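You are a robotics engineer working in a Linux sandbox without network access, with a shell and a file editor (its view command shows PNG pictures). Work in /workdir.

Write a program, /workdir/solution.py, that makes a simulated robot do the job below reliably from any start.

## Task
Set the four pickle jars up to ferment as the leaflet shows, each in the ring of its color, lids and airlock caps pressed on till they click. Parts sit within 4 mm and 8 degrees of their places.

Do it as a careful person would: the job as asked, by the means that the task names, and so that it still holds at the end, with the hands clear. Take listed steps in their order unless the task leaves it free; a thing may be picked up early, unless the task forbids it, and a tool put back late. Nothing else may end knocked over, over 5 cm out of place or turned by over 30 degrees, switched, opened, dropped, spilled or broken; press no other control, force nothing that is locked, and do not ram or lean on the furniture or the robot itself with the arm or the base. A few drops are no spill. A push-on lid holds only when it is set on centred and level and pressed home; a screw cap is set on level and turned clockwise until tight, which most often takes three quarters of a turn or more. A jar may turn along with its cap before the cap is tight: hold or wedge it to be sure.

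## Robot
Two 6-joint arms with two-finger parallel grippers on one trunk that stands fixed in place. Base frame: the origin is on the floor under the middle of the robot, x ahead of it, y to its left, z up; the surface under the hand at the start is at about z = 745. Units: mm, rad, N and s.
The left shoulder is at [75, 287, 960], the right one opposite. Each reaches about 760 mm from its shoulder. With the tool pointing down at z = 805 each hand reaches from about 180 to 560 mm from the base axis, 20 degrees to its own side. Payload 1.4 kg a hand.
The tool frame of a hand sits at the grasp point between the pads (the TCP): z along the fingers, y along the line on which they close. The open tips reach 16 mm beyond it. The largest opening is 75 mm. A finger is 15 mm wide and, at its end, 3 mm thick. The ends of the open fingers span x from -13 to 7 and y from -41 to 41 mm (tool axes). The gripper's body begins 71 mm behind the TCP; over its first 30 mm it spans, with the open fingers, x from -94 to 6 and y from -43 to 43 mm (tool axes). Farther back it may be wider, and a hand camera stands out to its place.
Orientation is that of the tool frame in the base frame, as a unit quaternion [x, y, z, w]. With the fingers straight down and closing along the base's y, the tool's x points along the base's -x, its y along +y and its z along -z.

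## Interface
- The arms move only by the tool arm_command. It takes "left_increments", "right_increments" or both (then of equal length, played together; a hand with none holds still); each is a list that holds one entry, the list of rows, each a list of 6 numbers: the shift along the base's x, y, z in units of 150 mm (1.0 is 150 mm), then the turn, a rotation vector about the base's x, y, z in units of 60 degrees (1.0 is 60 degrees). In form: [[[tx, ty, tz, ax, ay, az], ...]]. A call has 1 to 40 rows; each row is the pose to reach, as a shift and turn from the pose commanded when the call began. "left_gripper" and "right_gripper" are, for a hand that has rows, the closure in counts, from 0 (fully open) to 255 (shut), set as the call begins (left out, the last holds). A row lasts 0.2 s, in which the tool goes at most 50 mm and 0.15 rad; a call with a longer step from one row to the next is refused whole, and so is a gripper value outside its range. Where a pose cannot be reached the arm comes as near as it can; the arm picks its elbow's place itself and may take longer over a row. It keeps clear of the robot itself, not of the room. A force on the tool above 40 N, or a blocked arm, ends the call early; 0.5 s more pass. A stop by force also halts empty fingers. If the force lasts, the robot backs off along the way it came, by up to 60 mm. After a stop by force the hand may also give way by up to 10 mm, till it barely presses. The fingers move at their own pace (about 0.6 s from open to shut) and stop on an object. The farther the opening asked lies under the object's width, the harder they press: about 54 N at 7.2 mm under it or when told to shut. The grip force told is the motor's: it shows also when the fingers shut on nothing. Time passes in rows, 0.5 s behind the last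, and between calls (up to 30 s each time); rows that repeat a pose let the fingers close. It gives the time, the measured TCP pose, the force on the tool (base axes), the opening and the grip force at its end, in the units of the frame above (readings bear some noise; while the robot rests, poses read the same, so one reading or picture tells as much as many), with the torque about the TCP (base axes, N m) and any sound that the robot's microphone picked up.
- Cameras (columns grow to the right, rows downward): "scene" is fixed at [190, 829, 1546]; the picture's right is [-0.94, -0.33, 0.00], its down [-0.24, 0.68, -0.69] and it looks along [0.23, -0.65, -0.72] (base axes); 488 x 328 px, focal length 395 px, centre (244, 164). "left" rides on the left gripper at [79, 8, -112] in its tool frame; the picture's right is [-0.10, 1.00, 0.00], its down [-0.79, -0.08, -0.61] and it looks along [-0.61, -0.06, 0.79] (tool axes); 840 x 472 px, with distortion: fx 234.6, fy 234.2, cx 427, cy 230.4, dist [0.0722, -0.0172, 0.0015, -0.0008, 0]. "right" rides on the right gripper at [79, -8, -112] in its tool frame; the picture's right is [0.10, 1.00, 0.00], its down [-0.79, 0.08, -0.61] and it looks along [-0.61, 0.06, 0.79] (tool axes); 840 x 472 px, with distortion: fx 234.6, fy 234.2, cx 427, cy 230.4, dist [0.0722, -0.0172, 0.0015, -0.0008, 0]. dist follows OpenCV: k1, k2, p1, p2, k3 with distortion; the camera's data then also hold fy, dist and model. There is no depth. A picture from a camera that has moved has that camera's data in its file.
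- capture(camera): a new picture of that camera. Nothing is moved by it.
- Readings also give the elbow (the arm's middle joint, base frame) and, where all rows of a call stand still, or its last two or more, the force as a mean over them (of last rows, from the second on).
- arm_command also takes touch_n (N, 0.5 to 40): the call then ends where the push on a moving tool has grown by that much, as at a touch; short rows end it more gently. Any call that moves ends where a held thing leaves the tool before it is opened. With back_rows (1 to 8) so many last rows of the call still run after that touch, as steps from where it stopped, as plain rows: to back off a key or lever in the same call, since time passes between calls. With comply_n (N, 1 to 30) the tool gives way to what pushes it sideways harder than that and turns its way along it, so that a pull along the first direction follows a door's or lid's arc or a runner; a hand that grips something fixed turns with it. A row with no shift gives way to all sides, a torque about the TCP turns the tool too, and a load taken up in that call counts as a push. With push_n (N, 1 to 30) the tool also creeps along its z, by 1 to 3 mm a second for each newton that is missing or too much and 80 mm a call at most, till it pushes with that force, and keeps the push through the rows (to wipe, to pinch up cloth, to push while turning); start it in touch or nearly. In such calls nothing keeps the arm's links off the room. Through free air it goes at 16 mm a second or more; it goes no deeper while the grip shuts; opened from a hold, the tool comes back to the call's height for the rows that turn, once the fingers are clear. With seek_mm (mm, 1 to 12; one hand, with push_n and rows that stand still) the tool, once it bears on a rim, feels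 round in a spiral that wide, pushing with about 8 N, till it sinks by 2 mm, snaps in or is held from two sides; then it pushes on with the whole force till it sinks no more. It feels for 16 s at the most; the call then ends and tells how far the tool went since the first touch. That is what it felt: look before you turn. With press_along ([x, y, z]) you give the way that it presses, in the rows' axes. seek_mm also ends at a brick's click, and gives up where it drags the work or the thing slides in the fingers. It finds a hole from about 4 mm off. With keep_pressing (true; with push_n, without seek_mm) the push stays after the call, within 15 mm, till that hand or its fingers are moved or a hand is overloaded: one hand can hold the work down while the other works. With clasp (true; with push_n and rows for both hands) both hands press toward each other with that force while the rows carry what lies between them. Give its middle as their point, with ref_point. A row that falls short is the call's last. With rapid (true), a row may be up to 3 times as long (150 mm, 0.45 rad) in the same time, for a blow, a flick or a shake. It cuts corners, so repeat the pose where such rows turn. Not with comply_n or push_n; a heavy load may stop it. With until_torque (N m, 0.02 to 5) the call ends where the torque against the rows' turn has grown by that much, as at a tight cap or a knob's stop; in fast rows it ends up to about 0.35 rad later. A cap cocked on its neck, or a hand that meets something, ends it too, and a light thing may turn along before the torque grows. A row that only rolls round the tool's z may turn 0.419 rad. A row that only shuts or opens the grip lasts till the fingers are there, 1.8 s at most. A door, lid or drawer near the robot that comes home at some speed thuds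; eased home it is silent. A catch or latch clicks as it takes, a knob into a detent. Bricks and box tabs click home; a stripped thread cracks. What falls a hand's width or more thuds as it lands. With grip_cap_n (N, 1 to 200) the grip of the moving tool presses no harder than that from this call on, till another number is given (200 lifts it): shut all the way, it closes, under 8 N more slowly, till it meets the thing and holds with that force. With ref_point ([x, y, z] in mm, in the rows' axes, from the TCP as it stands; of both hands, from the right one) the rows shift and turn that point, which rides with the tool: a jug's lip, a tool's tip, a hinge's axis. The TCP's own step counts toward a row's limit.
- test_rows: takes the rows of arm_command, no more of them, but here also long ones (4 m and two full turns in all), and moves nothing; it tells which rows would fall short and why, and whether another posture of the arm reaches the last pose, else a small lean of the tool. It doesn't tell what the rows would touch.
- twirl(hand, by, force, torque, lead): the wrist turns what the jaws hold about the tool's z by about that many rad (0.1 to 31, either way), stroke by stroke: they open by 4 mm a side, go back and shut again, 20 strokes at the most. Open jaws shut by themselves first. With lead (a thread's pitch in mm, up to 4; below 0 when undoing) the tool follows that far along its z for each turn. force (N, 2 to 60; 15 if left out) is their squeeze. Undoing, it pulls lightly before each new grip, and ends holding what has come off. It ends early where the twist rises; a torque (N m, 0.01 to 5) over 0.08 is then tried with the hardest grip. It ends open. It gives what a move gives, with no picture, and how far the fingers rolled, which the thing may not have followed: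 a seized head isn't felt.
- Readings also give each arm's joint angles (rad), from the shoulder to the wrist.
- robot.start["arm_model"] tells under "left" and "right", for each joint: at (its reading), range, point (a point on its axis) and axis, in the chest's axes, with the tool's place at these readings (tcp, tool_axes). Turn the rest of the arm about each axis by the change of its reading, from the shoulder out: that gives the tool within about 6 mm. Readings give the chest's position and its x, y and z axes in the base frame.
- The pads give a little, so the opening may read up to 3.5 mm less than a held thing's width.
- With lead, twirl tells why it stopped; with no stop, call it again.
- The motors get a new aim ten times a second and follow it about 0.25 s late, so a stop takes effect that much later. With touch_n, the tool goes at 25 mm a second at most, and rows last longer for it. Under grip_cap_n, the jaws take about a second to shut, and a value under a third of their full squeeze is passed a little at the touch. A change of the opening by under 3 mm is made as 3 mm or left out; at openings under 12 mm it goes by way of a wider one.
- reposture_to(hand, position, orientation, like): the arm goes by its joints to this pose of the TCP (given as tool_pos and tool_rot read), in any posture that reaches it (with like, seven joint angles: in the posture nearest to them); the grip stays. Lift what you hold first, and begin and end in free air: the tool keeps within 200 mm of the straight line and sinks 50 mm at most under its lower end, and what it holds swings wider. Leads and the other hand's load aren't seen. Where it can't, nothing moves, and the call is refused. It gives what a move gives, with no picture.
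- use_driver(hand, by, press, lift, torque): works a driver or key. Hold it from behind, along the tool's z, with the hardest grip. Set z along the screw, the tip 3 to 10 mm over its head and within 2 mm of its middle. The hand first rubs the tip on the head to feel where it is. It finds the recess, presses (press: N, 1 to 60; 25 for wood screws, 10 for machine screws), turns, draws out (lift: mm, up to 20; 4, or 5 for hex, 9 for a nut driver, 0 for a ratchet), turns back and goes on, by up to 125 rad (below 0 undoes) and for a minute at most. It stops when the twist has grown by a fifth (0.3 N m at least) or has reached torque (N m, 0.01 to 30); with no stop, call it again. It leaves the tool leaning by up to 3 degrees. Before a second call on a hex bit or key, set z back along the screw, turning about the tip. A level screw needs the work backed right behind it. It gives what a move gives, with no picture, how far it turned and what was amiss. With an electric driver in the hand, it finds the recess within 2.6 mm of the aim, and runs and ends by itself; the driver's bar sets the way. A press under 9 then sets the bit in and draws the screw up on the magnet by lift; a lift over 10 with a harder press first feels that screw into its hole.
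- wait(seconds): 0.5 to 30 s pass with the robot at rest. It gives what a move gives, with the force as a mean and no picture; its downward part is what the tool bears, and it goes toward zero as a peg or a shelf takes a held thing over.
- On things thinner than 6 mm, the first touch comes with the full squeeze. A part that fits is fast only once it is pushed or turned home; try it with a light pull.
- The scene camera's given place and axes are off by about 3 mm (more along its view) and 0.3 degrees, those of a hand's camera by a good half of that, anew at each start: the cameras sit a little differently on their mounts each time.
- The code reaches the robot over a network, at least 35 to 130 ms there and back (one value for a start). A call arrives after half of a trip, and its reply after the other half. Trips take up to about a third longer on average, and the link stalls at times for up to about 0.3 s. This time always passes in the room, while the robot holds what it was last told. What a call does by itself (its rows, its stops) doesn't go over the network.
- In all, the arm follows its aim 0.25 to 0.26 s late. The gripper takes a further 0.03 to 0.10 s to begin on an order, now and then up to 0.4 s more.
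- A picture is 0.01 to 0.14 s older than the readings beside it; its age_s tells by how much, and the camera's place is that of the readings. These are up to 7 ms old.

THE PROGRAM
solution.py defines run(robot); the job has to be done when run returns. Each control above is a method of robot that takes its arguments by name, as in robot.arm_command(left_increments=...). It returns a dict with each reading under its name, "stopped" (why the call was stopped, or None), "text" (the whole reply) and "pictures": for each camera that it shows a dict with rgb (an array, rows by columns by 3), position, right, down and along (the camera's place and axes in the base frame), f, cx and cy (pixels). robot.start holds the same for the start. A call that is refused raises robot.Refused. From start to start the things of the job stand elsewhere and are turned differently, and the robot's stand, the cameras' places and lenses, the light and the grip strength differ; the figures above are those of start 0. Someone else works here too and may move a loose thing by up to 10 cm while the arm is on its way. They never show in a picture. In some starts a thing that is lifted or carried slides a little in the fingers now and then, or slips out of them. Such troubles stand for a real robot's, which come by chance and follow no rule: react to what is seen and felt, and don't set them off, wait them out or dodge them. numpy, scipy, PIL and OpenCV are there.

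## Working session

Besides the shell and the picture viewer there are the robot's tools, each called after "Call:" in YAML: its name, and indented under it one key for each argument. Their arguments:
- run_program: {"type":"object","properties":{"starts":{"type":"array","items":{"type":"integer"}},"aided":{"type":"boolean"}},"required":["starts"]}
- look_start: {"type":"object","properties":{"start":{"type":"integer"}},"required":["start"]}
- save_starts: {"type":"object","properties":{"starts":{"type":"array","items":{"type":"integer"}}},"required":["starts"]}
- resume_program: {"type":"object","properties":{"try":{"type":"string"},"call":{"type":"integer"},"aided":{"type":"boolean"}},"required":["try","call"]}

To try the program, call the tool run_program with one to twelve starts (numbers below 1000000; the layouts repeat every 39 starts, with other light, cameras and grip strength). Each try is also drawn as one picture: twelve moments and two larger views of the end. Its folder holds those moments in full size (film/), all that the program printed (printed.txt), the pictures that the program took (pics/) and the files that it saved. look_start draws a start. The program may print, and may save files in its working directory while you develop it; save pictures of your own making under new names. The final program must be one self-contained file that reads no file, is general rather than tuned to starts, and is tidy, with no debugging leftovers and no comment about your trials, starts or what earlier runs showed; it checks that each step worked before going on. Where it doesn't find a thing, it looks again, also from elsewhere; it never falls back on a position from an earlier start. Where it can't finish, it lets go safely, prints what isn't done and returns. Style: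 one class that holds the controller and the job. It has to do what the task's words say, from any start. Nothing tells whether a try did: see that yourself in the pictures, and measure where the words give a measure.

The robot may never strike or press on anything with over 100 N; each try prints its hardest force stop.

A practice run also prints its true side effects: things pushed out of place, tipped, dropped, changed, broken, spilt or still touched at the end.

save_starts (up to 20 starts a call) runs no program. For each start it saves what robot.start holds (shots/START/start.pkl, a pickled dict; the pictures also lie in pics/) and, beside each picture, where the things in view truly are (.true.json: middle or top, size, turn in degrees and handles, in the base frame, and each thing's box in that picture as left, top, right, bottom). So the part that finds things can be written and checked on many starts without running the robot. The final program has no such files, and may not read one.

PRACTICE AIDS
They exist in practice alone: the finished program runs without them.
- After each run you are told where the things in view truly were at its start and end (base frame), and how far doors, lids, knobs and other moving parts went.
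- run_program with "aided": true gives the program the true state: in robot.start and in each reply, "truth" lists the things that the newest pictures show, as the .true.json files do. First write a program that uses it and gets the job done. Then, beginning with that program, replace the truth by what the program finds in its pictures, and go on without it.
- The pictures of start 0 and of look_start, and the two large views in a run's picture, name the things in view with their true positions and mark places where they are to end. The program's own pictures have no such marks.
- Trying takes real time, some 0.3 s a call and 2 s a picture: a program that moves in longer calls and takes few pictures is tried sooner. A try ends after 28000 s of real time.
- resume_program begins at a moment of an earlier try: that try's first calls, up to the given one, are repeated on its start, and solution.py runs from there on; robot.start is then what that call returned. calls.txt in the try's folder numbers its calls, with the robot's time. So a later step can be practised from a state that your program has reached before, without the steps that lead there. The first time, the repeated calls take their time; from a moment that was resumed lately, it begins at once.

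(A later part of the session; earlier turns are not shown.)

```bash
cd /workdir; cat src/40_fit* src/50_find*
```

```text
# --------------------------------------------------------------------------- contour fitting
# A thing is a record with its kind, its foot p and its rotation r, whose z is its axis. A twist
# is a shift and a turn about the thing's middle.

SMALL = ("weight", "cap")
VIEW_SLACK = np.array([0.6] * 3 + [0.003] * 3)


def middle(thing):
    return thing.p + thing.r[:, 2] * thing.shape.height / 2


def twisted(thing, twist):
    centre, r = middle(thing), rot(twist[3:])
    return copy_of(thing, p=centre + twist[:3] + r @ (thing.p - centre), r=r @ thing.r)


def move_to(thing, pose):
    thing.p, thing.r = pose.p, pose.r


def outline(thing, eye):
    """Points on a thing's edges as seen from the eye, each with the step to its neighbour."""
    figure, eye = thing.shape, thing.r.T @ (eye - thing.p)
    points, steps = [], []
    for x, y, radius, height in figure.circles:
        count = int(12 + 1.2 * radius)
        a = np.arange(count) * 2 * np.pi / count
        points.append(np.c_[x + radius * np.cos(a), y + radius * np.sin(a), np.full(count, height)])
        steps.append(np.c_[-np.sin(a), np.cos(a), 0 * a] * 2 * np.pi * radius / count)
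    for x, y, _, _, radius, _, low, high in figure.walls:
        count = max(2, int((high - low) / 3))
        half = np.arccos(min(1, radius / np.hypot(eye[0] - x, eye[1] - y)))
        for a in np.arctan2(eye[1] - y, eye[0] - x) + np.array([-half, half]):
            heights = low + (high - low) * (np.arange(count) + 0.5) / count
            points.append(np.c_[np.tile([x + radius * np.cos(a), y + radius * np.sin(a)], (count, 1)), heights])
            steps.append(np.tile(UP * (high - low) / count, (count, 1)))
    for start, end in zip(figure.corners, np.roll(figure.corners, 1, 0)):
        points.append(np.linspace(start, end, 42)[1:-1])
        steps.append(np.tile((end - start) / 41, (40, 1)))
    points, steps = np.vstack(points), np.vstack(steps)
    shown = ~blocked(eye, points, figure.solids + [0, 0, 0, 0.2])
    return points[shown] @ thing.r.T + thing.p, steps[shown] @ thing.r.T


def edge_marks(thing, view, reach, solids):
    """The picture's edges within reach (mm) across the thing's outline, or None if out of view.

    For each outline point: how its place across the edge (px) changes with a twist, the offsets
    and strengths of the edges near it, and its weight.
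    """
    points, steps = outline(thing, view.position)
    pixels, depth = project(view, points)
    keep = (depth > 40) & ((pixels > 3) & (pixels < view.size - 4)).all(1)
    if keep.sum() >= 8:
        keep[keep] = ~blocked(view.position, points[keep], solids)
    if keep.sum() < 8:
        return None
    points, steps, pixels = points[keep], steps[keep], pixels[keep]
    slope = (project(view, points[:, None] + 0.1 * np.eye(3))[0] - pixels[:, None]) / 0.1
    along = apply(slope.transpose(0, 2, 1), steps)
    tangent = unit(along)
    normal = tangent[:, ::-1] * [1, -1]
    shift = apply(slope, normal)
    width = int(min(4 + reach * np.median(norm(shift)), 40))
    offsets = np.arange(-width - 1, width + 1.1, 0.5, dtype=np.float32)
    profile = np.float32(0)
    for side in (-1.3, 0, 1.3):
        grid = ((pixels + side * tangent)[:, None] + offsets[:, None] * normal[:, None]).astype(np.float32)
        profile = profile + cv2.remap(view.smooth, grid, None, cv2.INTER_LINEAR, borderMode=cv2.BORDER_REPLICATE)
    step = np.sqrt((profile[:, 3:] - profile[:, :-3])**2 @ np.ones(3, np.float32)) / 4.5
    left, mid, right = step[:, :-2], step[:, 1:-1], step[:, 2:]
    peak = np.where((mid > left) & (mid >= right), mid, 0)
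    where = offsets[2:-3] + 0.25 + 0.25 * (left - right) / np.minimum(left - 2 * mid + right, -1e-6)
    own, weight = np.ones_like(peak), np.minimum(norm(along) / 3, 1)
    spin = np.cross(points - middle(thing), shift)
    if thing.kind in SMALL:
        # Its edges have its tint on one side, those of a rare direction count more, and its apparent
        # size is too rough to tell its distance.
        tint = np.pad(tints(thing.tint)[colour_code(profile / 3)], ((0, 0), (2, 1)), "edge")
        own = np.minimum(0.2 + 1.3 * np.maximum(tint[:, :-8], tint[:, 8:]), 1)
        rare = ((normal @ normal.T)**8 @ weight + 2)**-0.5
        weight = weight * rare * weight.sum() / (weight @ rare)
        sight = unit(middle(thing) - view.position)
        shift = shift - np.outer(shift @ sight, sight)
    order = np.argsort(-peak * own, 1)[:, :int(2 + width / 2)]
    peak, where, own = (np.take_along_axis(each, order, 1) for each in (peak, where, own))
    level = 5 + 0.15 * peak[:, :1]
    return Record(slope=np.hstack([shift, spin]), where=where * (peak > 0), weight=weight, width=width,
                  strength=own * peak**2 / (peak**2 + level**2), pixels=pixels, view=view)


def edge_support(marks, offsets, blur):
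    """How well offsets (px, one row for each outline point) are backed by edges: 0 to 1."""
    best = 0
    for where, strength in zip(marks.where.T[..., None], marks.strength.T[..., None]):
        best = np.maximum(best, strength * np.exp((offsets - where)**2 * (-0.5 / blur**2)))
    return best


def search_twist(marks, spread, random):
    """The twist that puts most of the outline on edges, by a narrowing random search."""
    width = max(m.width for m in marks) + 4
    grid = np.arange(-width, width + 0.1, 0.5, dtype=np.float32)
    slope = np.float32(np.vstack([m.slope for m in marks]) @ spread)
    weight = np.float32(np.concatenate([m.weight for m in marks]))
    rows = np.arange(len(slope), dtype=np.int32)[:, None] * len(grid)
    size = spread.shape[1]
    best, cloud = np.zeros((1, size)), random.normal(size=(1200, size))
    for blur, keep, shrink in ((1.8, 30, 0.35), (1.3, 12, 0.15), (0.9, 6, 0.06), (0.9, 1, 0)):
        table = np.vstack([edge_support(m, grid[None], blur) for m in marks])
        cloud = np.vstack([best, cloud], dtype=np.float32)
        cell = np.clip(slope @ (2 * cloud.T) + (2 * width + 0.5), 0, len(grid) - 1).astype(np.int32)
        score = weight @ table.take(rows + cell) / weight.sum() - 0.004 * np.sum(cloud**2, 1)
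        best = cloud[np.argsort(-score)[:keep]]
        cloud = np.repeat(best, 480 // keep, 0) + shrink * random.normal(size=(480 // keep * keep, size))
    return spread @ best[0]


def camera_design(marks, thing):
    """How the outline's offsets change with a shift and a turn of the camera."""
    shift, spin = marks.slope[:, :3], marks.slope[:, 3:]
    return -np.hstack([shift, spin + np.cross(middle(thing) - marks.view.position, shift)])


def cover(thing, view, others):
    """The solids of the hands, and of those other things that may hide this one in a view."""
    sight, solids = middle(thing) - view.position, [view.hands]
    for other in others:
        offset = middle(other) - view.position
        aside = offset - sight * np.clip(offset @ sight / (sight @ sight), 0, 1)
        if other is not thing and norm(aside) < other.shape.span + thing.shape.span:
            solids.append(placed(other.shape.solids, other.p, other.r))
    return np.concatenate(solids)


def all_marks(thing, views, reach, others):
    """The edges near a thing's outline in each view that shows it past the hands and other things."""
    marks = [edge_marks(thing, view, reach, cover(thing, view, others)) for view in views]
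    return [m for m in marks if m is not None]


def support(marks):
    """The share of an outline that lies on edges, and how much outline there is."""
    total = sum(m.weight.sum() for m in marks)
    return sum(m.weight @ edge_support(m, np.zeros((1, 1)), 0.9)[:, 0] for m in marks) / (total + 1), total


def spread_of(thing, shift, lift, tilt):
    """Twists for a unit normal: shifts sideways and up (mm), and a part's tilts or a base's turn (rad)."""
    turns = thing.r[:, :2] if thing.kind in PARTS else thing.r[:, 2:]
    return linalg.block_diag(np.diag([shift, shift, lift]), tilt * turns)


def search(thing, views, spread, others):
    """The thing moved, within about twice the spread, to where its outline fits best."""
    reach = 2.5 * (np.abs(spread[:3]).max() + np.abs(spread[3:]).max() * thing.shape.height / 2)
    marks = all_marks(thing, views, reach, others)
    return twisted(thing, search_twist(marks, spread, np.random.default_rng(0))) if marks else thing


def register(view, things, others):
    """Shifts a view's camera to where the outlines of some things fit best."""
    marks = [copy_of(each, slope=camera_design(each, thing))
             for thing in things for each in all_marks(thing, [view], 5, others)]
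    if marks:
        shift = search_twist(marks, 1.5 * np.eye(6, 3), np.random.default_rng(0))[:3]
        view.position, view.hands = view.position + shift, placed(view.hands, shift, np.eye(3))


def adjust(things, spreads, views, others, priors=None, calibration=None):
    """Robust least squares on the poses of things and the slack of the views, in place.

    Each thing is drawn to its prior pose within its spread. With a calibration, the arms' error
    models are corrected as well. Returns each thing's support.
    """
    shared = len(calibration.doubt) if calibration else 0
    slacks = [np.c_[error_slope(view, calibration.errors[view.hand]) @ calibration.doubt, np.diag(VIEW_SPREAD)]
              if calibration else np.diag(VIEW_SLACK) for view in views]
    own = [np.r_[:shared, shared + 6 * k:shared + 6 * k + 6] for k in range(len(views))]
    first = np.cumsum([shared + 6 * len(views)] + [spread.shape[1] for spread in spreads])
    prior, groups = np.zeros(first[-1]), []
    for thing, spread, at, old in zip(things, spreads, first, priors or things):
        back = np.r_[middle(old) - middle(thing), rotvec(align(thing.r[:, 2], old.r[:, 2]))]
        prior[at:at + spread.shape[1]] = np.linalg.lstsq(spread, back)[0]
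        for marks in all_marks(thing, views, 2, others + things):
            k = next(k for k, view in enumerate(views) if view is marks.view)
            groups.append((marks, np.r_[own[k], at:at + spread.shape[1]],
                           np.hstack([camera_design(marks, thing) @ slacks[k], marks.slope @ spread])))
    state = np.zeros(len(prior))
    for blur in (1.5, 1.2, 1.0, 0.8, 0.7, 0.7):
        h, g = np.eye(len(state)), prior.copy()
        for marks, index, design in groups:
            near = np.exp(-0.5 * (((design @ state[index])[:, None] - marks.where) / blur)**2) * marks.strength
            total = near.sum(1)
            weight = marks.weight * total / (total + 0.25) / (0.6 + blur)**2
            h[np.ix_(index, index)] += design.T @ (design * weight[:, None])
            g[index] += design.T @ (weight * (near * marks.where).sum(1) / (total + 1e-9))
        state = np.linalg.solve(h, g)
    for view, slack, index in zip(views, slacks, own):
        change = slack @ state[index]
        view.position, view.rotation = view.position + change[:3], rot(change[3:]) @ view.rotation
    for thing, spread, at in zip(things, spreads, first):
        move_to(thing, twisted(thing, spread @ state[at:at + spread.shape[1]]))
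    if calibration:
        for error, change in zip(calibration.errors.values(), np.split(calibration.doubt @ state[:shared], 2)):
            error += change
    return [support(all_marks(thing, views, 1, others + things)) for thing in things]


# ------------------------------------------------------------------------------ finding things
# Each pixel is shared out among tints by how near it is to their sample colours.

PALETTE = {
    "table": [(215, 158, 118), (111, 71, 40), (207, 148, 99), (145, 100, 64)],
    "board": [(83, 67, 42), (263, 241, 178), (249, 226, 163), (191, 171, 117)],
    "caddy": [(136, 102, 90), (102, 59, 37), (103, 68, 53)],
    "mint": [(100, 129, 108), (121, 128, 97), (147, 177, 158)],
    "white": [(269, 266, 265), (104, 90, 65), (204, 178, 169)],
    "black": [(108, 104, 101), (65, 56, 47)],
    "grey": [(107, 94, 73), (176, 169, 166), (134, 124, 111)],
    "red": [(237, 144, 121), (204, 58, 42), (185, 76, 57), (157, 28, 17)],
    "green": [(119, 160, 95), (149, 157, 107), (18, 29, 6), (87, 79, 45)],
    "orange": [(145, 84, 45), (262, 205, 117), (123, 42, 8), (264, 172, 72)],
    "purple": [(89, 61, 54), (97, 49, 59), (47, 12, 37), (174, 127, 152), (155, 92, 167)],
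    "yellow": [(106, 73, 9), (267, 254, 109), (124, 96, 45), (209, 197, 117)],
}
# For each kind of part: its tints, the heights above ground at which it shows, and rings (radius, height) inside it.
LOOKS = {
    "jar": ("", (28, 50, 62), [(25, 6), (25, 25), (25, 45), (25, 64), (12, 64)]),
    "weight": ("mint", (5, 14), [(20, 1.5), (20, 7), (6, 14), (6, 23)]),
    "lid": ("white black", (8, 18), [(28, 3), (28, 12), (20, 12), (11, 24)]),
    "airlock": ("grey white", (14, 26, 42), [(2, 3), (2, 11), (12, 21), (12, 33), (12, 46), (12, 57)]),
    "cap": ("red", (5, 12), [(16, 1.5), (16, 11), (8, 6)]),
}
WOOD = np.array([1.39, 1.0, 0.655])
CELL = 4.0
GRID = np.stack(np.meshgrid(np.arange(150, 900, CELL), np.arange(-760, 760, CELL), indexing="ij"), -1)


@functools.cache
def tint_table():
    """The share of each tint for every colour of 6 bits a channel."""
    def feature(rgb):
        return np.float32(np.log(np.add(rgb, 12.0)) @ [[12, 0, 4 / 3], [-12, 10, 4 / 3], [0, -10, 4 / 3]])

    colours = feature(np.indices((64, 64, 64)).reshape(3, -1).T * 4 + 1.5)
    near = np.array([functools.reduce(np.logaddexp, (-np.sum((colours - sample)**2, 1) for sample in feature(samples)))
                     for samples in PALETTE.values()]).T
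    near = np.exp(near - near.max(1, keepdims=True))
    return near / near.sum(1, keepdims=True)


@functools.cache
def tints(names):
    """For every colour, the joint share of the named tints."""
    return tint_table()[:, [list(PALETTE).index(name) for name in names.split()]].sum(1)


def colour_code(rgb):
    """The place of colours in the tint table."""
    return np.int32(rgb) // 4 @ np.int32([4096, 64, 1])


def smoothed(rgb, balance):
    return cv2.transform(cv2.GaussianBlur(rgb, (0, 0), 0.6), np.diag(balance))


def sample(view, points):
    """The colours at which points appear in a view, and whether they are in it and clear of the hands."""
    pixels, depth = project(view, points)
    inside = np.clip(pixels, 0, view.size - 1)
    u, v = np.moveaxis(np.rint(inside).astype(int), -1, 0)
    return view.smooth[v, u], (depth > 40) & (inside == pixels).all(-1) & (view.free[v, u] > 0)


def white_balance(views):
    """The gains that give the table its own colour in these views of one camera."""
    balance, points = np.ones(3), np.insert(patch((300, 750), (-550, 550))[::23], 2, TABLE, 1)
    colours = np.vstack([colours[shown] for colours, shown in (sample(view, points) for view in views)])
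    for _ in range(3):
        wood = colours[tints("table")[colour_code(np.minimum(colours * balance, 255))] > 0.5] + 1.0
        balance = WOOD / np.median(wood / wood[:, 1:2], 0)
    return balance


def mask_hands(view):
    """Gives a view the solids of both hands, and a mask of the pixels in which neither shows."""
    view.hands = np.concatenate([
        placed(loft_solids(hand_lofts(arm.hand, opening)[2 * (arm.hand == view.hand):], 1.5),
               *true_pose(arm.hand, arm.error, q)) for arm, q, opening in view.arms])
    width, height = view.size
    pixels = np.mgrid[4:height:8, 4:width:8][::-1].reshape(2, -1).T
    rays = np.c_[unproject(view, pixels), np.ones(len(pixels))] @ view.rotation.T
    hidden = blocked(view.position, view.position + 900 * rays, view.hands).reshape(height // 8, -1)
    view.free = np.uint8(cv2.resize(np.float32(hidden), (width, height)) < 0.02)


def colour_votes(views, points, table):
    """What a colour table says of points, as a mean over the views in which the nearer count more."""
    total, seen = 0, 0.1
    for view in views:
        colours, shown = sample(view, points)
        weight = np.float32(shown * 300.0**2 / np.maximum(np.sum((points - view.position)**2, -1), 200**2))
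        total, seen = total + table[colour_code(colours)].T * weight.T, seen + weight.T
    return (total / seen).T


def tint_maps(views, heights):
    """For each tint, its share in each cell of the grid at these heights."""
    shares = colour_votes(views, np.dstack([GRID, np.broadcast_to(heights, GRID.shape[:2])]), tint_table())
    return dict(zip(PALETTE, np.moveaxis(shares, -1, 0)))


def patch(x, y):
    """Points that fill a rectangle."""
    return np.mgrid[x[0] + 1:x[1]:2, y[0] + 1:y[1]:2].reshape(2, -1).T


def best_place(kind, layers, yaws):
    """A thing on the table, placed so that each layer's points gather the most from its map."""
    best, reach = None, int(max(norm(points).max() for points, _ in layers) / CELL) + 2
    for yaw in np.radians(yaws):
        score = 0
        for points, values in layers:
            kernel = np.zeros((2 * reach + 1,) * 2, np.float32)
            np.add.at(kernel, tuple(np.rint(points @ turn(2, yaw)[:2, :2].T / CELL + reach).astype(int).T), 1)
            score = score + cv2.filter2D(values, -1, kernel / len(points), borderType=cv2.BORDER_CONSTANT)
        if not best or score.max() > best.score:
            best = thing_at(kind, [*GRID.reshape(-1, 2)[score.argmax()], TABLE], turn(2, yaw), score=score.max())
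    return best


def settle(thing, views, others, spreads):
    """Fits a thing's outline by searches of narrowing spread."""
    for spread in spreads:
        move_to(thing, search(thing, views, spread_of(thing, *spread), others))
    return thing


def evidence(thing, views, others):
    """How much more of a thing's outline lies on edges than chance would have it."""
    share, total = support(all_marks(thing, views, 1, others))
    return (share - 0.4) * total


def find_caddy(views):
    shares, around = tint_maps(views, TABLE + 35), SPINS[:, :2, 0] * 35.5
    caddy = best_place("caddy", [(around + at, shares[colour]) for colour, at in RING_PLACES.items()], range(0, 360, 4))
    return settle(caddy, views, [], [(3, 3, 0.02), (1.5, 1.5, 0.01)]) if caddy.score > 1 else None


def find_boards(views, top):
    """The plain board and the one with the sockets."""
    shares, boards = tint_maps(views, BOARD), []
    light = np.where(top, shares["board"] - shares["table"] - shares["caddy"], -0.5)
    inside, around = patch((-140, 140), (-135, 135)), patch((-156, 156), (-151, 151))
    for _ in range(2):
        board = best_place("board", [(inside, 3 * light), (around, -2 * light)], range(0, 180, 3))
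        light[(np.abs((GRID - board.p[:2]) @ board.r[:2, :2]) < 140).all(-1)] = -1
        ways = [settle(thing_at(kind, board.p, board.r @ turn(2, k * np.pi / 2)), views, [],
                       [(3, 2, 0.02), (1.5, 1, 0.01)]) for kind, count in (("board", 2), ("rack", 4))
                for k in range(count)]
        boards.append(max(ways, key=lambda way: evidence(way, views, [])))
    return boards


def find_table(wood):
    """The cells of the table top, from the share of its tint in each."""
    pieces = ndimage.label(ndimage.binary_opening(ndimage.gaussian_filter(wood, 1.5) > 0.5, iterations=2))[0]
    cells = np.argwhere((pieces > 0) & (np.bincount(pieces.ravel()) > 1500)[pieces])[:, ::-1].astype(np.int32)
    corners = np.int32(cv2.boxPoints(cv2.minAreaRect(cells)))
    return cv2.fillConvexPoly(np.zeros(wood.shape, np.uint8), corners, 1) > 0


def find_leaflet(wood, bare):
    """The leaflet that leans back from the bare table, and the cells that it covers."""
    paper = (1 - 2 * wood) * bare * (GRID[..., 0] > 500)
    edge = best_place("board", [(patch((0, 60), (-208, 208)), paper), (patch((-30, 0), (-230, 230)), -paper)],
                      range(-45, 46, 3))
    local = (GRID - edge.p[:2]) @ edge.r[:2, :2]
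    return (obstacle([box((-8, 200), (-225, 225), (-100, 320))], edge.p, edge.r @ turn(1, 0.54)),
            (local[..., 0] > -20) & (np.abs(local[..., 1]) < 235 + 0.15 * local[..., 0]))


def ground_heights(grounds):
    """For each cell of the grid, the height of what a part would come to rest on."""
    heights = np.full(GRID.shape[:2], TABLE)
    for ground in grounds:
        for top in np.unique(ground.shape.blocks[:, 7]) + ground.p[2]:
            points = np.c_[GRID.reshape(-1, 2), np.full(heights.size, top - 3)]
            np.maximum(heights, top, where=distance(points, ground, 1.0).reshape(heights.shape) < -1.5, out=heights)
    return heights


def cell_of(points):
    index = np.clip(np.rint((points[..., :2] - GRID[0, 0]) / CELL), 0, np.subtract(GRID.shape[:2], 1))
    return tuple(np.moveaxis(index.astype(int), -1, 0))


def core_points(kind):
    return np.vstack([np.c_[radius * SPINS[k % 2 * 2::4, :2, 0], np.full(9, height)]
                      for k, (radius, height) in enumerate(LOOKS[kind][2])])


def colour_match(views, points, tint, others):
    """How much of a tint the views show at sets of points, not counting those inside other things."""
    share, flat = colour_votes(views, points, tints(tint)), points.reshape(-1, 3)
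    for other in others:
        if other.kind in PARTS and norm(middle(other) - flat[0]) < 130:
            share = share * (distance(flat, other, 5.0) > 2).reshape(share.shape)
    return share.mean(-1)


def resting_poses(kind, tint, views, near, heights, others):
    """The likeliest ways for a part to rest near a place, by its colour: parts, the best first."""
    figure, core, rim = SHAPES[kind], core_points(kind), rim_points(kind)
    tilts = {"jar": (18, 65, 90), "airlock": (65, 90)}.get(kind, (14, 26, 145))
    r = np.array([np.eye(3), turn(1, np.pi)] + [spin @ turn(1, np.radians(tilt)) for tilt in tilts
                                                for spin in SPINS[::2 if 60 < tilt < 100 else 4]])
    centres, shifts = np.tile(near, (len(r), 1)), np.indices((3, 3)).reshape(2, -1).T - 1
    for step, keep in ((figure.span / 4, 24), (figure.span / 8, 14), (figure.span / 18, 14)):
        feet = centres[:, None] + step * shifts - apply(r, core.mean(0))[:, None, :2]
        feet = np.dstack([feet, np.zeros(feet.shape[:2])])
        edges = feet[:, :, None] + (rim @ r.transpose(0, 2, 1))[:, None]
        feet[..., 2] = (heights[cell_of(edges)] - edges[..., 2]).max(-1)
        score = colour_match(views, feet[:, :, None] + (core @ r.transpose(0, 2, 1))[:, None], tint, others)
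        order = np.argsort(-score.max(1) - (r[:, 2, 2] > 0.999))[:keep]
        r, feet, score = r[order], feet[order, score.argmax(1)[order]], score.max(1)[order]
        centres = (feet + apply(r, core.mean(0)))[:, :2]
    return [thing_at(kind, feet[k], r[k], tint=tint, match=score[k]) for k in np.argsort(-score)]


def rate(part, views, others):
    """Notes how well a part's colour and outline are borne out; upside down is the less likely."""
    points = core_points(part.kind) @ part.r.T + part.p
    part.match = colour_match(views, points, part.tint, [other for other in others if other is not part])
    part.support = support(all_marks(part, views, 1, others))[0]
    part.score = part.match * (part.support - 0.3) * (0.8 if part.r[2, 2] < -0.3 else 1)
    return part


def nearest_views(views, point, count):
    return sorted(views, key=lambda view: norm(view.position - point) + 1000 * ~sample(view, point)[1])[:count]


def fit_part(kind, tint, views, near, heights, others):
    """The part near a place, in the pose that its colour and its outline bear out best, or None."""
    def fit(pose):
        return rate(settle(pose, views, others, [(2.5, 2, 0.1), (1.2, 1.2, 0.04)]), views, others)

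    views = nearest_views(views, np.r_[near, heights[cell_of(near)] + 20], 9)
    poses, tried = resting_poses(kind, tint, views, near, heights, others), []
    if poses[0].match < 0.22:
        return None
    for pose in sorted(poses, key=lambda pose: pose.r[2, 2] < 0.999):
        if pose.match > 0.8 * poses[0].match and len(tried) < 5 and all(
                angle_between(pose.r[:, 2], other.r[:, 2]) > 0.2 for other in tried):
            tried.append(fit(pose))
            if pose.support > 0.62 and pose.match > poses[0].match - 0.02 and pose.r[2, 2] > 0.99:
                break
    best = max(tried, key=lambda pose: pose.score)
    if 0.37 < best.support < 0.62:
        if best.r[2, 2] < 0.8:
            step, swap = 0.15 * best.shape.height, 2 * core_points(kind)[:, 2].mean() - best.shape.height
            twists = [np.r_[(slide + flip * swap) * best.r[:, 2], flip * np.pi * best.r[:, 0]]
                      for slide in (-step, 0, step) for flip in (0, 1)]
        else:
            twists = [np.r_[0, 0, 0, 0.2 * spin[:, 0]] for spin in SPINS[::9]]
        best = max([best] + [fit(twisted(best, twist)) for twist in twists], key=lambda pose: pose.score)
    return best if best.match > 0.22 and best.support > 0.43 else None


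def find_parts(wanted, views, area, heights, known):
    """Up to the wanted number of parts of each kind and tint, in the area and apart from known things."""
    terrain, found = ndimage.grey_closing(ndimage.grey_opening(heights, 7), 7), []
    for kind, tint, count in wanted:
        blur, fits = SHAPES[kind].radius / CELL / 2, []
        shares = [colour_votes(views, np.dstack([GRID, terrain + height]), tints(tint)) for height in LOOKS[kind][1]]
        strength = area * np.max([ndimage.gaussian_filter(share, blur) - 0.7 * ndimage.gaussian_filter(share, 5 * blur)
                                  for share in shares], 0)
        for thing in known + found:
            if thing.kind in PARTS:
                strength[footprint(thing)] = 0
            elif thing.kind == "caddy" and kind == "jar":
                strength[norm(GRID - (thing.p + thing.r[:, :2] @ RING_PLACES[tint])[:2]) < 70] *= 0.4
        for _ in range(count + 4):
            near, peak, others = GRID.reshape(-1, 2)[strength.argmax()], strength.max(), known + found + fits
            if peak < (0.15 if len(fits) < count else 0.9 * min(part.strength for part in fits)):
                break
            part = fit_part(kind, tint, views, near, heights, others)
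            if part and all(norm(middle(part) - middle(other)) > 22 for other in others if other.kind in PARTS):
                part.strength = peak
                strength[footprint(part)] = 0
                fits.append(part)
            strength[norm(GRID - near) < 1.3 * SHAPES[kind].radius] = 0
        fits = sorted(fits, key=lambda part: -part.score)[:count]
        for k, part in enumerate(fits):
            others = known + found + fits[:k] + fits[k + 1:]
            if part.r[2, 2] < 0.8 and any(norm(middle(part) - middle(other)) < 80 for other in fits[k + 1:] + fits[:k]):
                again = fit_part(kind, tint, views, middle(part)[:2], heights, others)
                fits[k] = again if again and again.score > part.score else part
        found += fits
    return found


def footprint(part):
    """The cells of the grid that a part takes up, with a margin."""
    points = np.c_[GRID.reshape(-1, 2), np.full(GRID[..., 0].size, middle(part)[2])]
    return distance(points, part, 9.0).reshape(GRID.shape[:2]) < 8


def faintest(part):
    """The least share of its outline on edges at which a part counts as seen."""
    return 0.28 if part.kind in SMALL else 0.42


def is_gone(part, view, others):
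    """Whether a view shows the place of a part, but neither its colour nor its outline."""
    points = core_points(part.kind) @ part.r.T + part.p
    colours, shown = sample(view, points)
    shown &= ~blocked(view.position, points, cover(part, view, others))
    return (shown.mean() > 0.7 and tints(part.tint)[colour_code(colours[shown])].mean() < 0.1
            and support(all_marks(part, [view], 1, others))[0] < faintest(part))


def refit(thing, views, others, spread):
    """Fits a thing near where it was; it is looked for farther off if that leaves it poorly borne out."""
    def fit(*spreads):
        pose = settle(copy_of(thing), views, rest, spreads)
        return support(all_marks(pose, views, 1, rest))[0], pose

    rest = [other for other in others if other is not thing]
    share, pose = fit(spread)
    if share < 0.6:
        wider, farther = fit(2.5 * np.array(spread), 0.6 * np.array(spread))
        if wider > share + 0.06:
            share, pose = wider, farther
    move_to(thing, pose)
    return share


def apart(a, b):
    """The distance between the middles of two poses of a part, and the angle between their axes."""
    return np.array([norm(middle(a) - middle(b)), angle_between(a.r[:, 2], b.r[:, 2])])


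def in_place(part, goal):
    """Whether a part, as it is seen, sits at a goal."""
    off = middle(part) - middle(goal)
    return norm(off[:2]) < 4.5 and abs(off[2]) < 4.5 and apart(part, goal)[1] < 0.12


def anchor(things, views, heights, calibration):
    """Corrects the calibration with the things' outlines and with what stands flat on the ground."""
    for _ in range(2):
        priors, spreads = [], []
        for thing in things:
            ground = heights[cell_of(thing.p)] if thing.kind in PARTS else TABLE
            flat = thing.kind not in PARTS or (thing.r[2, 2] > 0.997 and abs(thing.p[2] - ground) < 2.5)
            priors.append(thing_at(thing.kind, [*thing.p[:2], ground]) if flat else thing)
            spreads.append(spread_of(thing, 8, 0.4 if flat else 5, 0.01 if flat and thing.kind in PARTS else 0.05))
        adjust(things, spreads, views, [], priors, calibration)
```

```bash
cd /workdir; cat src/60_plan* src/70_control*
```

```text
# ---------------------------------------------------------------------------------- planning
# A grip is the tool's pose in the frame of the part that it holds, with the width held. A hold is
# a height on the part's axis, how far along the fingers the axis passes, the width and a cost.

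HOLDS = {
    "jar": [(62, -2, 60, 0), (72, -2, 60, 0.3), (50, 4, 60, 0.6), (30, 6, 60, 1.2)],
    "weight": [(19, 10, 16, 0), (22, 11, 16, 0.2), (4, 12, 44, 2)],
    "lid": [(20.5, 10, 25, 0), (22, 11, 25, 0.3), (7, 11, 60, 2)],
    "airlock": [(40, 5, 30, 0), (40, 10, 30, 0.2), (51, 9, 30, 0.6), (28, 9, 30, 0.8), (8, 10, 9, 1.5)],
    "cap": [(7, 11, 36, 0), (8.5, 11, 36, 0.3), (4.5, 11, 36, 0.8)],
}
LEANS = np.radians(np.r_[-165:-29:15, -20, -8, 5:62:8, 70, 80, 90:181:15])
NO_LOAD = np.zeros((0, 3))
REST = np.array([0.0, -0.05, 1.45, 1.1, np.pi / 2, 0.0])
ASIDE = REST - [0.9, 0, 0, 0, 0, 0]
WIDEST = 75.0


@functools.cache
def grips(kind):
    """All the grips on a kind of part that touch it with the pads alone."""
    result, part = [], thing_at(kind, np.zeros(3))
    for (height, depth, width, cost), lean in itertools.product(HOLDS[kind], LEANS):
        r = tool_down(0, lean)
        p = UP * height - r[:, 2] * depth
        if distance(p + hand_points("left", width + 4) @ r.T, part).min() > 0.7:
            result.append(Record(p=p, r=r, width=width, wide=min(width + 14, WIDEST), loose=width + 10,
                                 cost=cost + 1.5 * abs(lean - 0.25)))
    return result


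def gripping(part, grip, near):
    """The tool's pose for a grip on a part, turned about the part's axis as near as can be to a pose."""
    fit = grip.r @ near.r.T @ part.r
    r = part.r @ turn(2, np.arctan2(fit[0, 1] - fit[1, 0], fit[0, 0] + fit[1, 1]))
    return Record(p=part.p + r @ grip.p, r=r @ grip.r, way=near.way)


def load_of(part, grip):
    """A held part's rim points in the tool frame."""
    return (rim_points(part.kind) - grip.p) @ grip.r


def clearance(arm, q, opening, obstacles, load=NO_LOAD, limit=25.0):
    """How far an arm at each set of motor angles stays from the obstacles, up to the limit."""
    points, radii = arm_points(arm, q, opening, load)
    gap = np.full(len(q), limit)
    for chosen in (radii < 10, radii >= 10):
        flat, reach = points[:, chosen].reshape(-1, 3), limit + radii[chosen].max()
        low, high = flat.min(0) - reach, flat.max(0) + reach
        for thing in obstacles:
            if norm(np.clip(thing.p, low, high) - thing.p) < thing.shape.extent:
                gap = np.minimum(gap, (distance(flat, thing, reach).reshape(len(q), -1) - radii[chosen]).min(1))
    return gap


def posture_cost(q):
    return 6 * np.maximum(0.3 - joint_room(q), 0) + 0.25 * (q[..., 4] - np.pi / 2)**2 + 0.25 * q[..., 5]**2


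def stance(arm, part, grip, opening, grounds, obstacles, least=1.0):
    """The best way round to have this grip on a part, or None.

    It holds the tool's pose, the way out from there (up, but in the plane of the fingers) and a cost.
    """
    p, r = part.p + part.r @ SPINS @ grip.p, part.r @ SPINS @ grip.r
    way = unit(UP - r[..., 1] * r[:, 2, 1:2])
    chosen = np.flatnonzero((r[:, 2, 2] < 0.1) & (joint_room(inverse(arm.hand, p, r)) > -0.02))
    if not len(chosen):
        return None
    line = p[chosen] + np.array([0, 20, 72])[:, None, None] * way[chosen]
    q = motor_angles(arm.hand, arm.error, line, np.stack([r[chosen]] * 3))
    keep = joint_room(q).min(0) > (0.06 if least > 0 else 0.03)
    if keep.any():
        keep[keep] = clearance(arm, q[0, keep], opening, grounds, limit=2.0) > least - 0.3
    if not keep.any():
        return None
    chosen, q = chosen[keep], q[:, keep]
    gap = clearance(arm, q.reshape(-1, 6), opening, obstacles, limit=14.0).reshape(3, -1).min(0)
    cost = posture_cost(q[0]) + 5 * (1 - gap / 14)**3 + 4 * r[chosen, 2, 1]**2
    k = np.argmin(np.where(gap > least, cost, np.inf))
    return Record(arm=arm, part=part, grip=grip, p=p[chosen[k]], r=r[chosen[k]], way=way[chosen[k]],
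                  cost=cost[k], gap=gap[k]) if gap[k] > least else None


def meeting(give, take, obstacles, least):
    """The tool poses at which one hand, with its grip, passes a part to the other, or None."""
    spins, giver, taker = SPINS[::3], give.arm, take.arm
    gap = np.full(len(spins), 12.0)
    for held, coming in ((give.grip.width, take.grip.wide), (give.grip.wide, take.grip.width)):
        skin = (take.grip.p + hand_points(taker.hand, coming) @ take.grip.r.T) @ spins.transpose(0, 2, 1)
        hand = obstacle(hand_blocks(giver.hand, held), give.grip.p, give.grip.r)
        gap = np.minimum(gap, distance(skin.reshape(-1, 3), hand, 12.0).reshape(len(spins), -1).min(1))
    if gap.max() < least:
        return None
    random = np.random.default_rng(0)
    spins = spins[random.choice(np.flatnonzero(gap >= max(least, gap.max() - 2)), 6000)]
    r, p = Rotation.random(6000, random).as_matrix(), random.uniform([260, -60, 970], [420, 60, 1060], (6000, 3))
    sides = [(giver, p + r @ give.grip.p, r @ give.grip.r), (taker, p + r @ spins @ take.grip.p, r @ spins @ take.grip.r)]
    q = np.array([[inverse(arm.hand, at - back * axes[..., 2], axes) for back in (0, 70)] for arm, at, axes in sides])
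    cost = np.where(joint_room(q).min((0, 1)) > 0.2, posture_cost(q).sum((0, 1)), np.inf)
    cost += (sides[0][2][:, 2, 2] + sides[1][2][:, 2, 2]) + 2 * np.abs(sides[0][2][:, 2, 1])
    for k in np.argsort(cost)[:min(40, np.isfinite(cost).sum())]:
        links_apart = clearance(taker, q[1, :, k], take.grip.wide, arm_obstacles(giver, q[0, 0, k], 0)[1:]).min() > 24
        if links_apart and all(clearance(arm, angles, WIDEST, obstacles).min() > 24
                               for arm, angles in zip((giver, taker), q[:, :, k])):
            return [Record(p=at[k], r=axes[k], way=-axes[k, :, 2], gap=gap.max()) for _, at, axes in sides]
    return None


def placing(arm, goal, grip, grounds, obstacles, least=1.0):
    """The stance for setting a part in its place; a weight may be let go a little above it."""
    found = []
    for drop in (0, 7, 14) if goal.kind == "weight" else (0,):
        place = stance(arm, thing_at(goal.kind, goal.p + drop * UP), grip, grip.loose, grounds, obstacles, least)
        if place:
            place.goal, place.drop, place.cost = goal, drop, place.cost + grip.cost + drop / 5
            found.append(place)
    return min(found, key=lambda place: place.cost, default=None)


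def resample(hand, path, step):
    """Points along a path of motor angles, about a step (mm) apart, and the way covered at each."""
    share = np.linspace(0, 1, 12, endpoint=False)[:, None]
    q = np.vstack([a + share * (b - a) for a, b in zip(path, path[1:])] + [path[-1]])
    way = np.r_[0, np.cumsum(strides(hand, q) + 1e-6)]
    even = np.linspace(0, way[-1], 2 + int(way[-1] / step))
    return np.array([np.interp(even, way, column) for column in q.T]).T, even


def strides(hand, q):
    """The length of each step of the tool, a turn counting as much as it does toward a row's limit."""
    p, r = forward(hand, q)
    return np.maximum(norm(np.diff(p, axis=0)), 333 * norm(rotvec(r[1:] @ r[:-1].transpose(0, 2, 1))))


def route(arm, start, goal, opening, obstacles, load):
    """The shortest of some paths of motor angles that stays clear of the obstacles, or None."""
    def raised(q, by):
        return np.clip(q + by * np.array([0, -1, 0, 1, 0, 0]), Q_MIN + 0.05, Q_MAX - 0.05)

    rises, random = (0, 0.07, 0.15, 0.25, 0.4, 0.6), np.random.default_rng(0)
    paths = [[start, raised(start, a), raised(goal, b), goal] for a in rises for b in rises]
    paths += [[start, raised(start, a), REST + random.normal(0, 0.3, 6) * [1.5, 1, 1, 1, 1, 1], raised(goal, b), goal]
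              for a, b in random.choice(rises, (60, 2))]
    tracks = [(path, *resample(arm.hand, path, 14)) for path in paths if joint_room(np.array(path[2])) > 0]
    ends = clearance(arm, np.array([start, goal]), opening, obstacles, load) - 1
    if ends[1] < -4:
        return None
    best, least = None, -12.0
    for path, q, way in sorted(tracks, key=lambda track: track[2][-1]):
        needed = np.minimum(np.minimum(ends[0] + 0.3 * way, ends[1] + 0.3 * (way[-1] - way)), 24)
        spare = (clearance(arm, q, opening, obstacles, load) - needed).min()
        if spare >= 0:
            return path
        if spare > least:
            best, least = path, spare
    return best


def angles_at(arm, pose, heights):
    """The motor angles with the tool backed off from a pose along its way out."""
    p = pose.p + np.multiply.outer(heights, pose.way)
    return motor_angles(arm.hand, arm.error, p, np.broadcast_to(pose.r, p.shape + (3,)))


def viewpoints(arm, target, ranges):
    """Motor angles at which the hand's camera sees the target clear of its fingers, and its places."""
    grid = np.array(list(itertools.product(np.radians(np.arange(-130, 131, 13)), np.radians([12, 30, 48, 66]),
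                                           np.radians([-35, 0, 35]), ranges)))
    heading, pitch, aside, away = grid.T
    r = tool_down(heading, pitch)
    sight = r @ turn(1, -0.3) @ turn(0, aside)[..., 2:]
    eye = target - away[:, None] * sight[..., 0]
    q = motor_angles(arm.hand, arm.error, eye - r @ CAMERA, r)
    keep = joint_room(q) > 0.1
    return q[keep], eye[keep]


# ------------------------------------------------------------------------ controller and job

FRICTION = np.array([0.009, 0.011, 0.015, 0.016, 0.015, 0.013])
FRICTION_BY_LOAD = np.array([0, 0.002, 0, 0, 0, 0])
STIFFNESS = np.array([80.0, 80.0, 80.0, 10.0, 10.0, 10.0])
RUN_UP = np.array([0.012, 0.025, 0.02, 0.025, 0.025, 0.025])
TRIM = np.array([[0, -0.008, -0.004, -0.006, -0.001, -0.004], [0, -0.007, 0.004, 0.004, 0.001, 0.004]])
APPROACH, ENTRY = 22, 15
BASES = {"weight": 0, "lid": 0, "airlock": 2, "cap": 2}
GAPS = {"jar": 28, "weight": 41, "lid": 18, "airlock": 25, "cap": 17}
PUSHES = {"jar": [4], "weight": [], "lid": [8, 17, 23, 29, 35], "airlock": [8, 18], "cap": [7, 16, 22, 28, 34]}
NUDGES = {"jar": 3, "weight": 2, "lid": 7, "airlock": 4, "cap": 7}
CLICKING = ("lid", "cap")
KIT = [("lid", "white black", 4), ("cap", "red", 4), ("weight", "mint", 4),
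       *(("jar", colour, 1) for colour in RING_PLACES), ("airlock", "grey white", 4)]
# Poses of the left tool for looking over the table: x, y, z, and heading, pitch and bank in degrees.
LOOKOUTS = np.array([(480, 120, 940, -85, 20, 0), (510, 250, 960, -80, -10, 25), (510, 520, 980, -75, -5, 20),
                     (430, 520, 940, -50, 40, 0), (220, 550, 950, 5, 30, 5), (220, 310, 1000, 5, 20, -5),
                     (420, 270, 940, -10, 45, 0), (220, 110, 950, 15, 30, 0), (510, 80, 980, 80, -10, -30),
                     (490, 260, 950, 100, 5, -5), (470, 430, 940, 95, 15, 0)])
WEIGHTS = {"jar": 2.0, "weight": 0.4, "lid": 0.15, "airlock": 0.1, "cap": 0.05}
BODY = obstacle([box((-80, 165), (-450, 450), (830, 892)), drum(30, 890, 1700)]
                + [drum(62, 890, 1000, at=arm_base(hand)[:2]) for hand in SIDE])
TABLE_TOP = obstacle([box((150, 1100), (-900, 900), (TABLE - 100, TABLE))])


class Setback(Exception):
    """A step did not work out."""


class Fermenter:
    """Drives the two arms, keeps track of the kit and puts it together."""

    def __init__(self, robot):
        self.robot = robot
        self.reading = robot.start
        self.sounds = []
        self.arms = [Record(hand=hand, error=ERROR_MEAN, balance=np.ones(3), trim=TRIM.copy(), sense=np.ones(6),
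                            adrift=False, part=None, grip=None, taken_at=0) for hand in SIDE]
        for arm in self.arms:
            arm.aim = self.angles(arm)
        self.things, self.grounds, self.fixtures = [], [TABLE_TOP], [BODY]
        self.caddy, self.boards, self.area, self.stacks = None, [], None, {colour: [] for colour in RING_PLACES}
        self.random, self.setbacks = np.random.default_rng(0), 0

    # ---- readings

    def other(self, arm):
        return self.arms[arm is self.arms[0]]

    def angles(self, arm):
        """The motor readings, made finer with the tool's reading."""
        q = np.delete(self.reading[arm.hand + "_joint angles"], 2)
        miss = self.reading[arm.hand + "_tool_pos"] - forward(arm.hand, q)[0]
        slope = jacobian(arm.hand, q)[:3]
        return q + slope.T @ np.linalg.solve(slope @ slope.T + 2500 * np.eye(3), miss)

    def opening(self, arm):
        return self.reading[arm.hand + "_grip_width"]

    def grips_well(self, arm, grip):
        return abs(self.opening(arm) - grip.width + 1) < 3.5

    def tool(self, arm):
        q = self.angles(arm)
        return true_pose(arm.hand, arm.error, q, arm.aim - q)

    def obstacles(self, arm):
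        """All that an arm has to keep off, except for the table and the boards."""
        other = self.other(arm)
        return ([thing for thing in self.things if thing is not arm.part] + self.fixtures
                + arm_obstacles(other, self.angles(other), self.opening(other)))

    def holder(self):
        return next((arm for arm in self.arms if arm.part), None)

    def capture(self, arm):
        picture = self.robot.capture(camera=arm.hand)["pictures"][arm.hand]
        axes = np.array([picture["right"], picture["down"], picture["along"]]).T
        q = self.angles(arm)
        view = Record(hand=arm.hand, q=q, lag=arm.aim - q, rgb=picture["rgb"], dist=np.array(picture["dist"]),
                      told=(np.array(picture["position"]), Rotation.from_matrix(axes).as_matrix()),
                      focal=np.array([picture["f"], picture["fy"]]), centre=np.array([picture["cx"], picture["cy"]]),
                      size=np.array(picture["rgb"].shape[1::-1]), smooth=smoothed(picture["rgb"], arm.balance),
                      arms=[(each, self.angles(each), self.opening(each)) for each in self.arms])
        view.position, view.rotation = camera_pose(view, arm.error)
        mask_hands(view)
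        return view

    # ---- moving

    def send(self, arm, aims, opening=None, **options):
        """Runs an arm's command through these motor angles."""
        rows = [arm.aim]
        for aim in np.clip(aims, Q_MIN + 0.02, Q_MAX - 0.02):
            count = 1
            while strides(arm.hand, np.linspace(rows[-1], aim, count + 1)).max() > 48:
                count += 1
            rows += list(np.linspace(rows[-1], aim, count + 1)[1:])
        if opening is not None:
            options[arm.hand + "_gripper"] = round(255 * (1 - np.clip(opening / WIDEST, 0, 1)))
        for first in range(1, len(rows), 40):
            p, r = forward(arm.hand, np.array(rows[first - 1:first + 40]))
            options[arm.hand + "_increments"] = [
                np.hstack([(p[1:] - p[0]) / 150, rotvec(r[1:] @ r[0].T) / (np.pi / 3)]).tolist()]
            self.reading = self.robot.arm_command(**options)
            arm.aim = rows[first:first + 40][-1]
            self.sounds.append(self.reading.get("heard") or "")
            trouble = self.reading["stopped"] or next((key for key in self.reading if "out of reach" in key), None)
            for each in self.arms if trouble else []:
                each.aim, each.adrift = self.angles(each), True
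            trouble = self.follow_loads() or trouble
            if trouble:
                raise Setback(trouble)

    def follow_loads(self):
        """Moves held parts along with their hands, and tells if one has left the fingers."""
        for arm in self.arms:
            part = arm.part
            if part and self.opening(arm) < 3:
                arm.part = None
                self.forget(part)
                return f"the {part.kind} has slipped out of the {arm.hand} hand"
            if part:
                p, r = self.tool(arm)
                part.r = r @ arm.grip.r.T
                part.p = p - part.r @ arm.grip.p
        return None

    def note_grip(self, arm, part, grip):
        """Records how a hand holds a part, from where both are now."""
        p, r = self.tool(arm)
        arm.part, arm.grip = part, copy_of(grip, p=part.r.T @ (p - part.p), r=part.r.T @ r)

    def regain(self, arm):
        """Gives the arm a known command again after a call that was cut short, if it is free enough."""
        q = self.angles(arm)
        p, r = forward(arm.hand, q)
        with contextlib.suppress(self.robot.Refused):
            self.reading = self.robot.reposture_to(hand=arm.hand, position=p.tolist(), like=np.insert(q, 2, 0).tolist(),
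                                                   orientation=Rotation.from_matrix(r).as_quat().tolist())
            arm.aim, arm.adrift = q, False

    def friction(self, arm, q):
        return FRICTION + FRICTION_BY_LOAD * np.abs(gravity_torque(arm.hand, q))

    def give(self, arm, q, force):
        """How far the command has to lead the joints for the tool to exert this force."""
        return jacobian(arm.hand, q)[:3].T @ force / 1000 / STIFFNESS

    def trim_index(self, arm):
        return (arm.sense > 0).astype(int), np.arange(6)

    def bearing(self, arm, q):
        return self.give(arm, q, UP * WEIGHTS[arm.part.kind]) if arm.part else 0.0

    def drive(self, arm, path, stride=40, opening=None):
        """Follows a path of motor angles, easing in and out, with the command ahead of the friction."""
        q, way = resample(arm.hand, path, 2)
        time = np.linspace(0, 1, 4 + int(1.25 * way[-1] / stride))
        q = q[np.rint((0.5 * time + 0.5 * time**2 * (3 - 2 * time)) * (len(q) - 1)).astype(int)]
        lead = self.friction(arm, q[1:]) * np.tanh(np.diff(q, axis=0) / 0.002)
        aims = q[1:] + lead + self.bearing(arm, q[-1])
        self.send(arm, [*aims, aims[-1], aims[-1]], opening)

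    def travel(self, arm, goal, opening=None):
        """Goes through free air to these motor angles; the other arm makes way as far as it has to."""
        load, other = load_of(arm.part, arm.grip) if arm.part else NO_LOAD, self.other(arm)
        width = opening or self.opening(arm)
        if not joint_room(goal) > 0:
            raise Setback("out of reach")
        retreats = [] if other.part or goal is REST or goal is ASIDE else [REST, ASIDE]
        while True:
            room = clearance(arm, goal[None], width, arm_obstacles(other, self.angles(other), WIDEST), load)[0]
            path = (room > 22 or not retreats) and route(arm, self.angles(arm), goal, width,
                                                         self.obstacles(arm) + self.grounds, load)
            if path:
                break
            if not retreats:
                raise Setback(f"the {arm.hand} arm has no free way")
            self.travel(other, retreats.pop(0))
        self.drive(arm, path, 30 if arm.part else 42, opening)
        if arm.adrift and goal is REST:
            self.regain(arm)

    def glide(self, arm, q):
        """The aims that take each joint through these angles in its present sense."""
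        if not np.isfinite(q).all():
            raise Setback("out of reach")
        aims = q + arm.sense * self.friction(arm, q[-1]) + self.bearing(arm, q[-1]) + arm.trim[self.trim_index(arm)]
        return [*aims, aims[-1]]

    def hover(self, arm, pose, height):
        """Comes down to a height over a tool pose, along its way in.

        Every joint takes a run-up, so that its friction repeats and the arm's trim can learn it.
        """
        left = np.linspace(1, 0, 14)**1.6
        q, here = angles_at(arm, pose, height + APPROACH * left), self.angles(arm)
        arm.sense = np.where(q[-1] - q[0] < -0.004, -1, 1)
        q -= np.outer(left, arm.sense * np.maximum(RUN_UP - np.abs(q[-1] - q[0]), 0))
        down = self.glide(arm, q)
        up = (resample(arm.hand, [here, q[0]], 14)[0][1:] + self.bearing(arm, here)
              + self.friction(arm, here) * np.tanh((q[0] - here) / 0.004))
        self.send(arm, [*up, up[-1], *down])
        if norm(self.tool(arm)[0] - pose.p - height * pose.way) > 16 and not arm.adrift:
            raise Setback(f"something holds the {arm.hand} hand back")
        arm.trim[self.trim_index(arm)] += 0.7 * np.clip(self.shortfall(arm, q[-1]), -0.012, 0.012)
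        arm.trim = np.clip(arm.trim, TRIM - 0.018, TRIM + 0.018)

    def descend(self, arm, pose, top, stop):
        """Goes on down from a hover."""
        q = angles_at(arm, pose, stop + (top - stop) * np.linspace(1, 0, 7 + int((top - stop) / 4))**1.3)
        arm.sense = np.where(np.abs(q[-1] - q[0]) > 0.004, np.sign(q[-1] - q[0]), arm.sense)
        self.send(arm, self.glide(arm, q))

    def shortfall(self, arm, q):
        return q - motor_angles(arm.hand, arm.error, *self.tool(arm))

    def rise(self, arm, height, way=UP):
        """Goes straight up, or as far up as the arm reaches."""
        p, r = self.tool(arm)
        q = angles_at(arm, Record(p=p, r=r, way=way), np.linspace(0, height, 9)[1:])
        self.drive(arm, [self.angles(arm), self.angles(arm), *q[joint_room(q) > 0.03]], 14)

    def let_go(self, arm, opening, way=UP):
        arm.part = None
        self.send(arm, [self.angles(arm)] * 2, opening)
        if self.opening(arm) < opening - 4:
            self.send(arm, [arm.aim], opening)
        self.rise(arm, 60, way)
```

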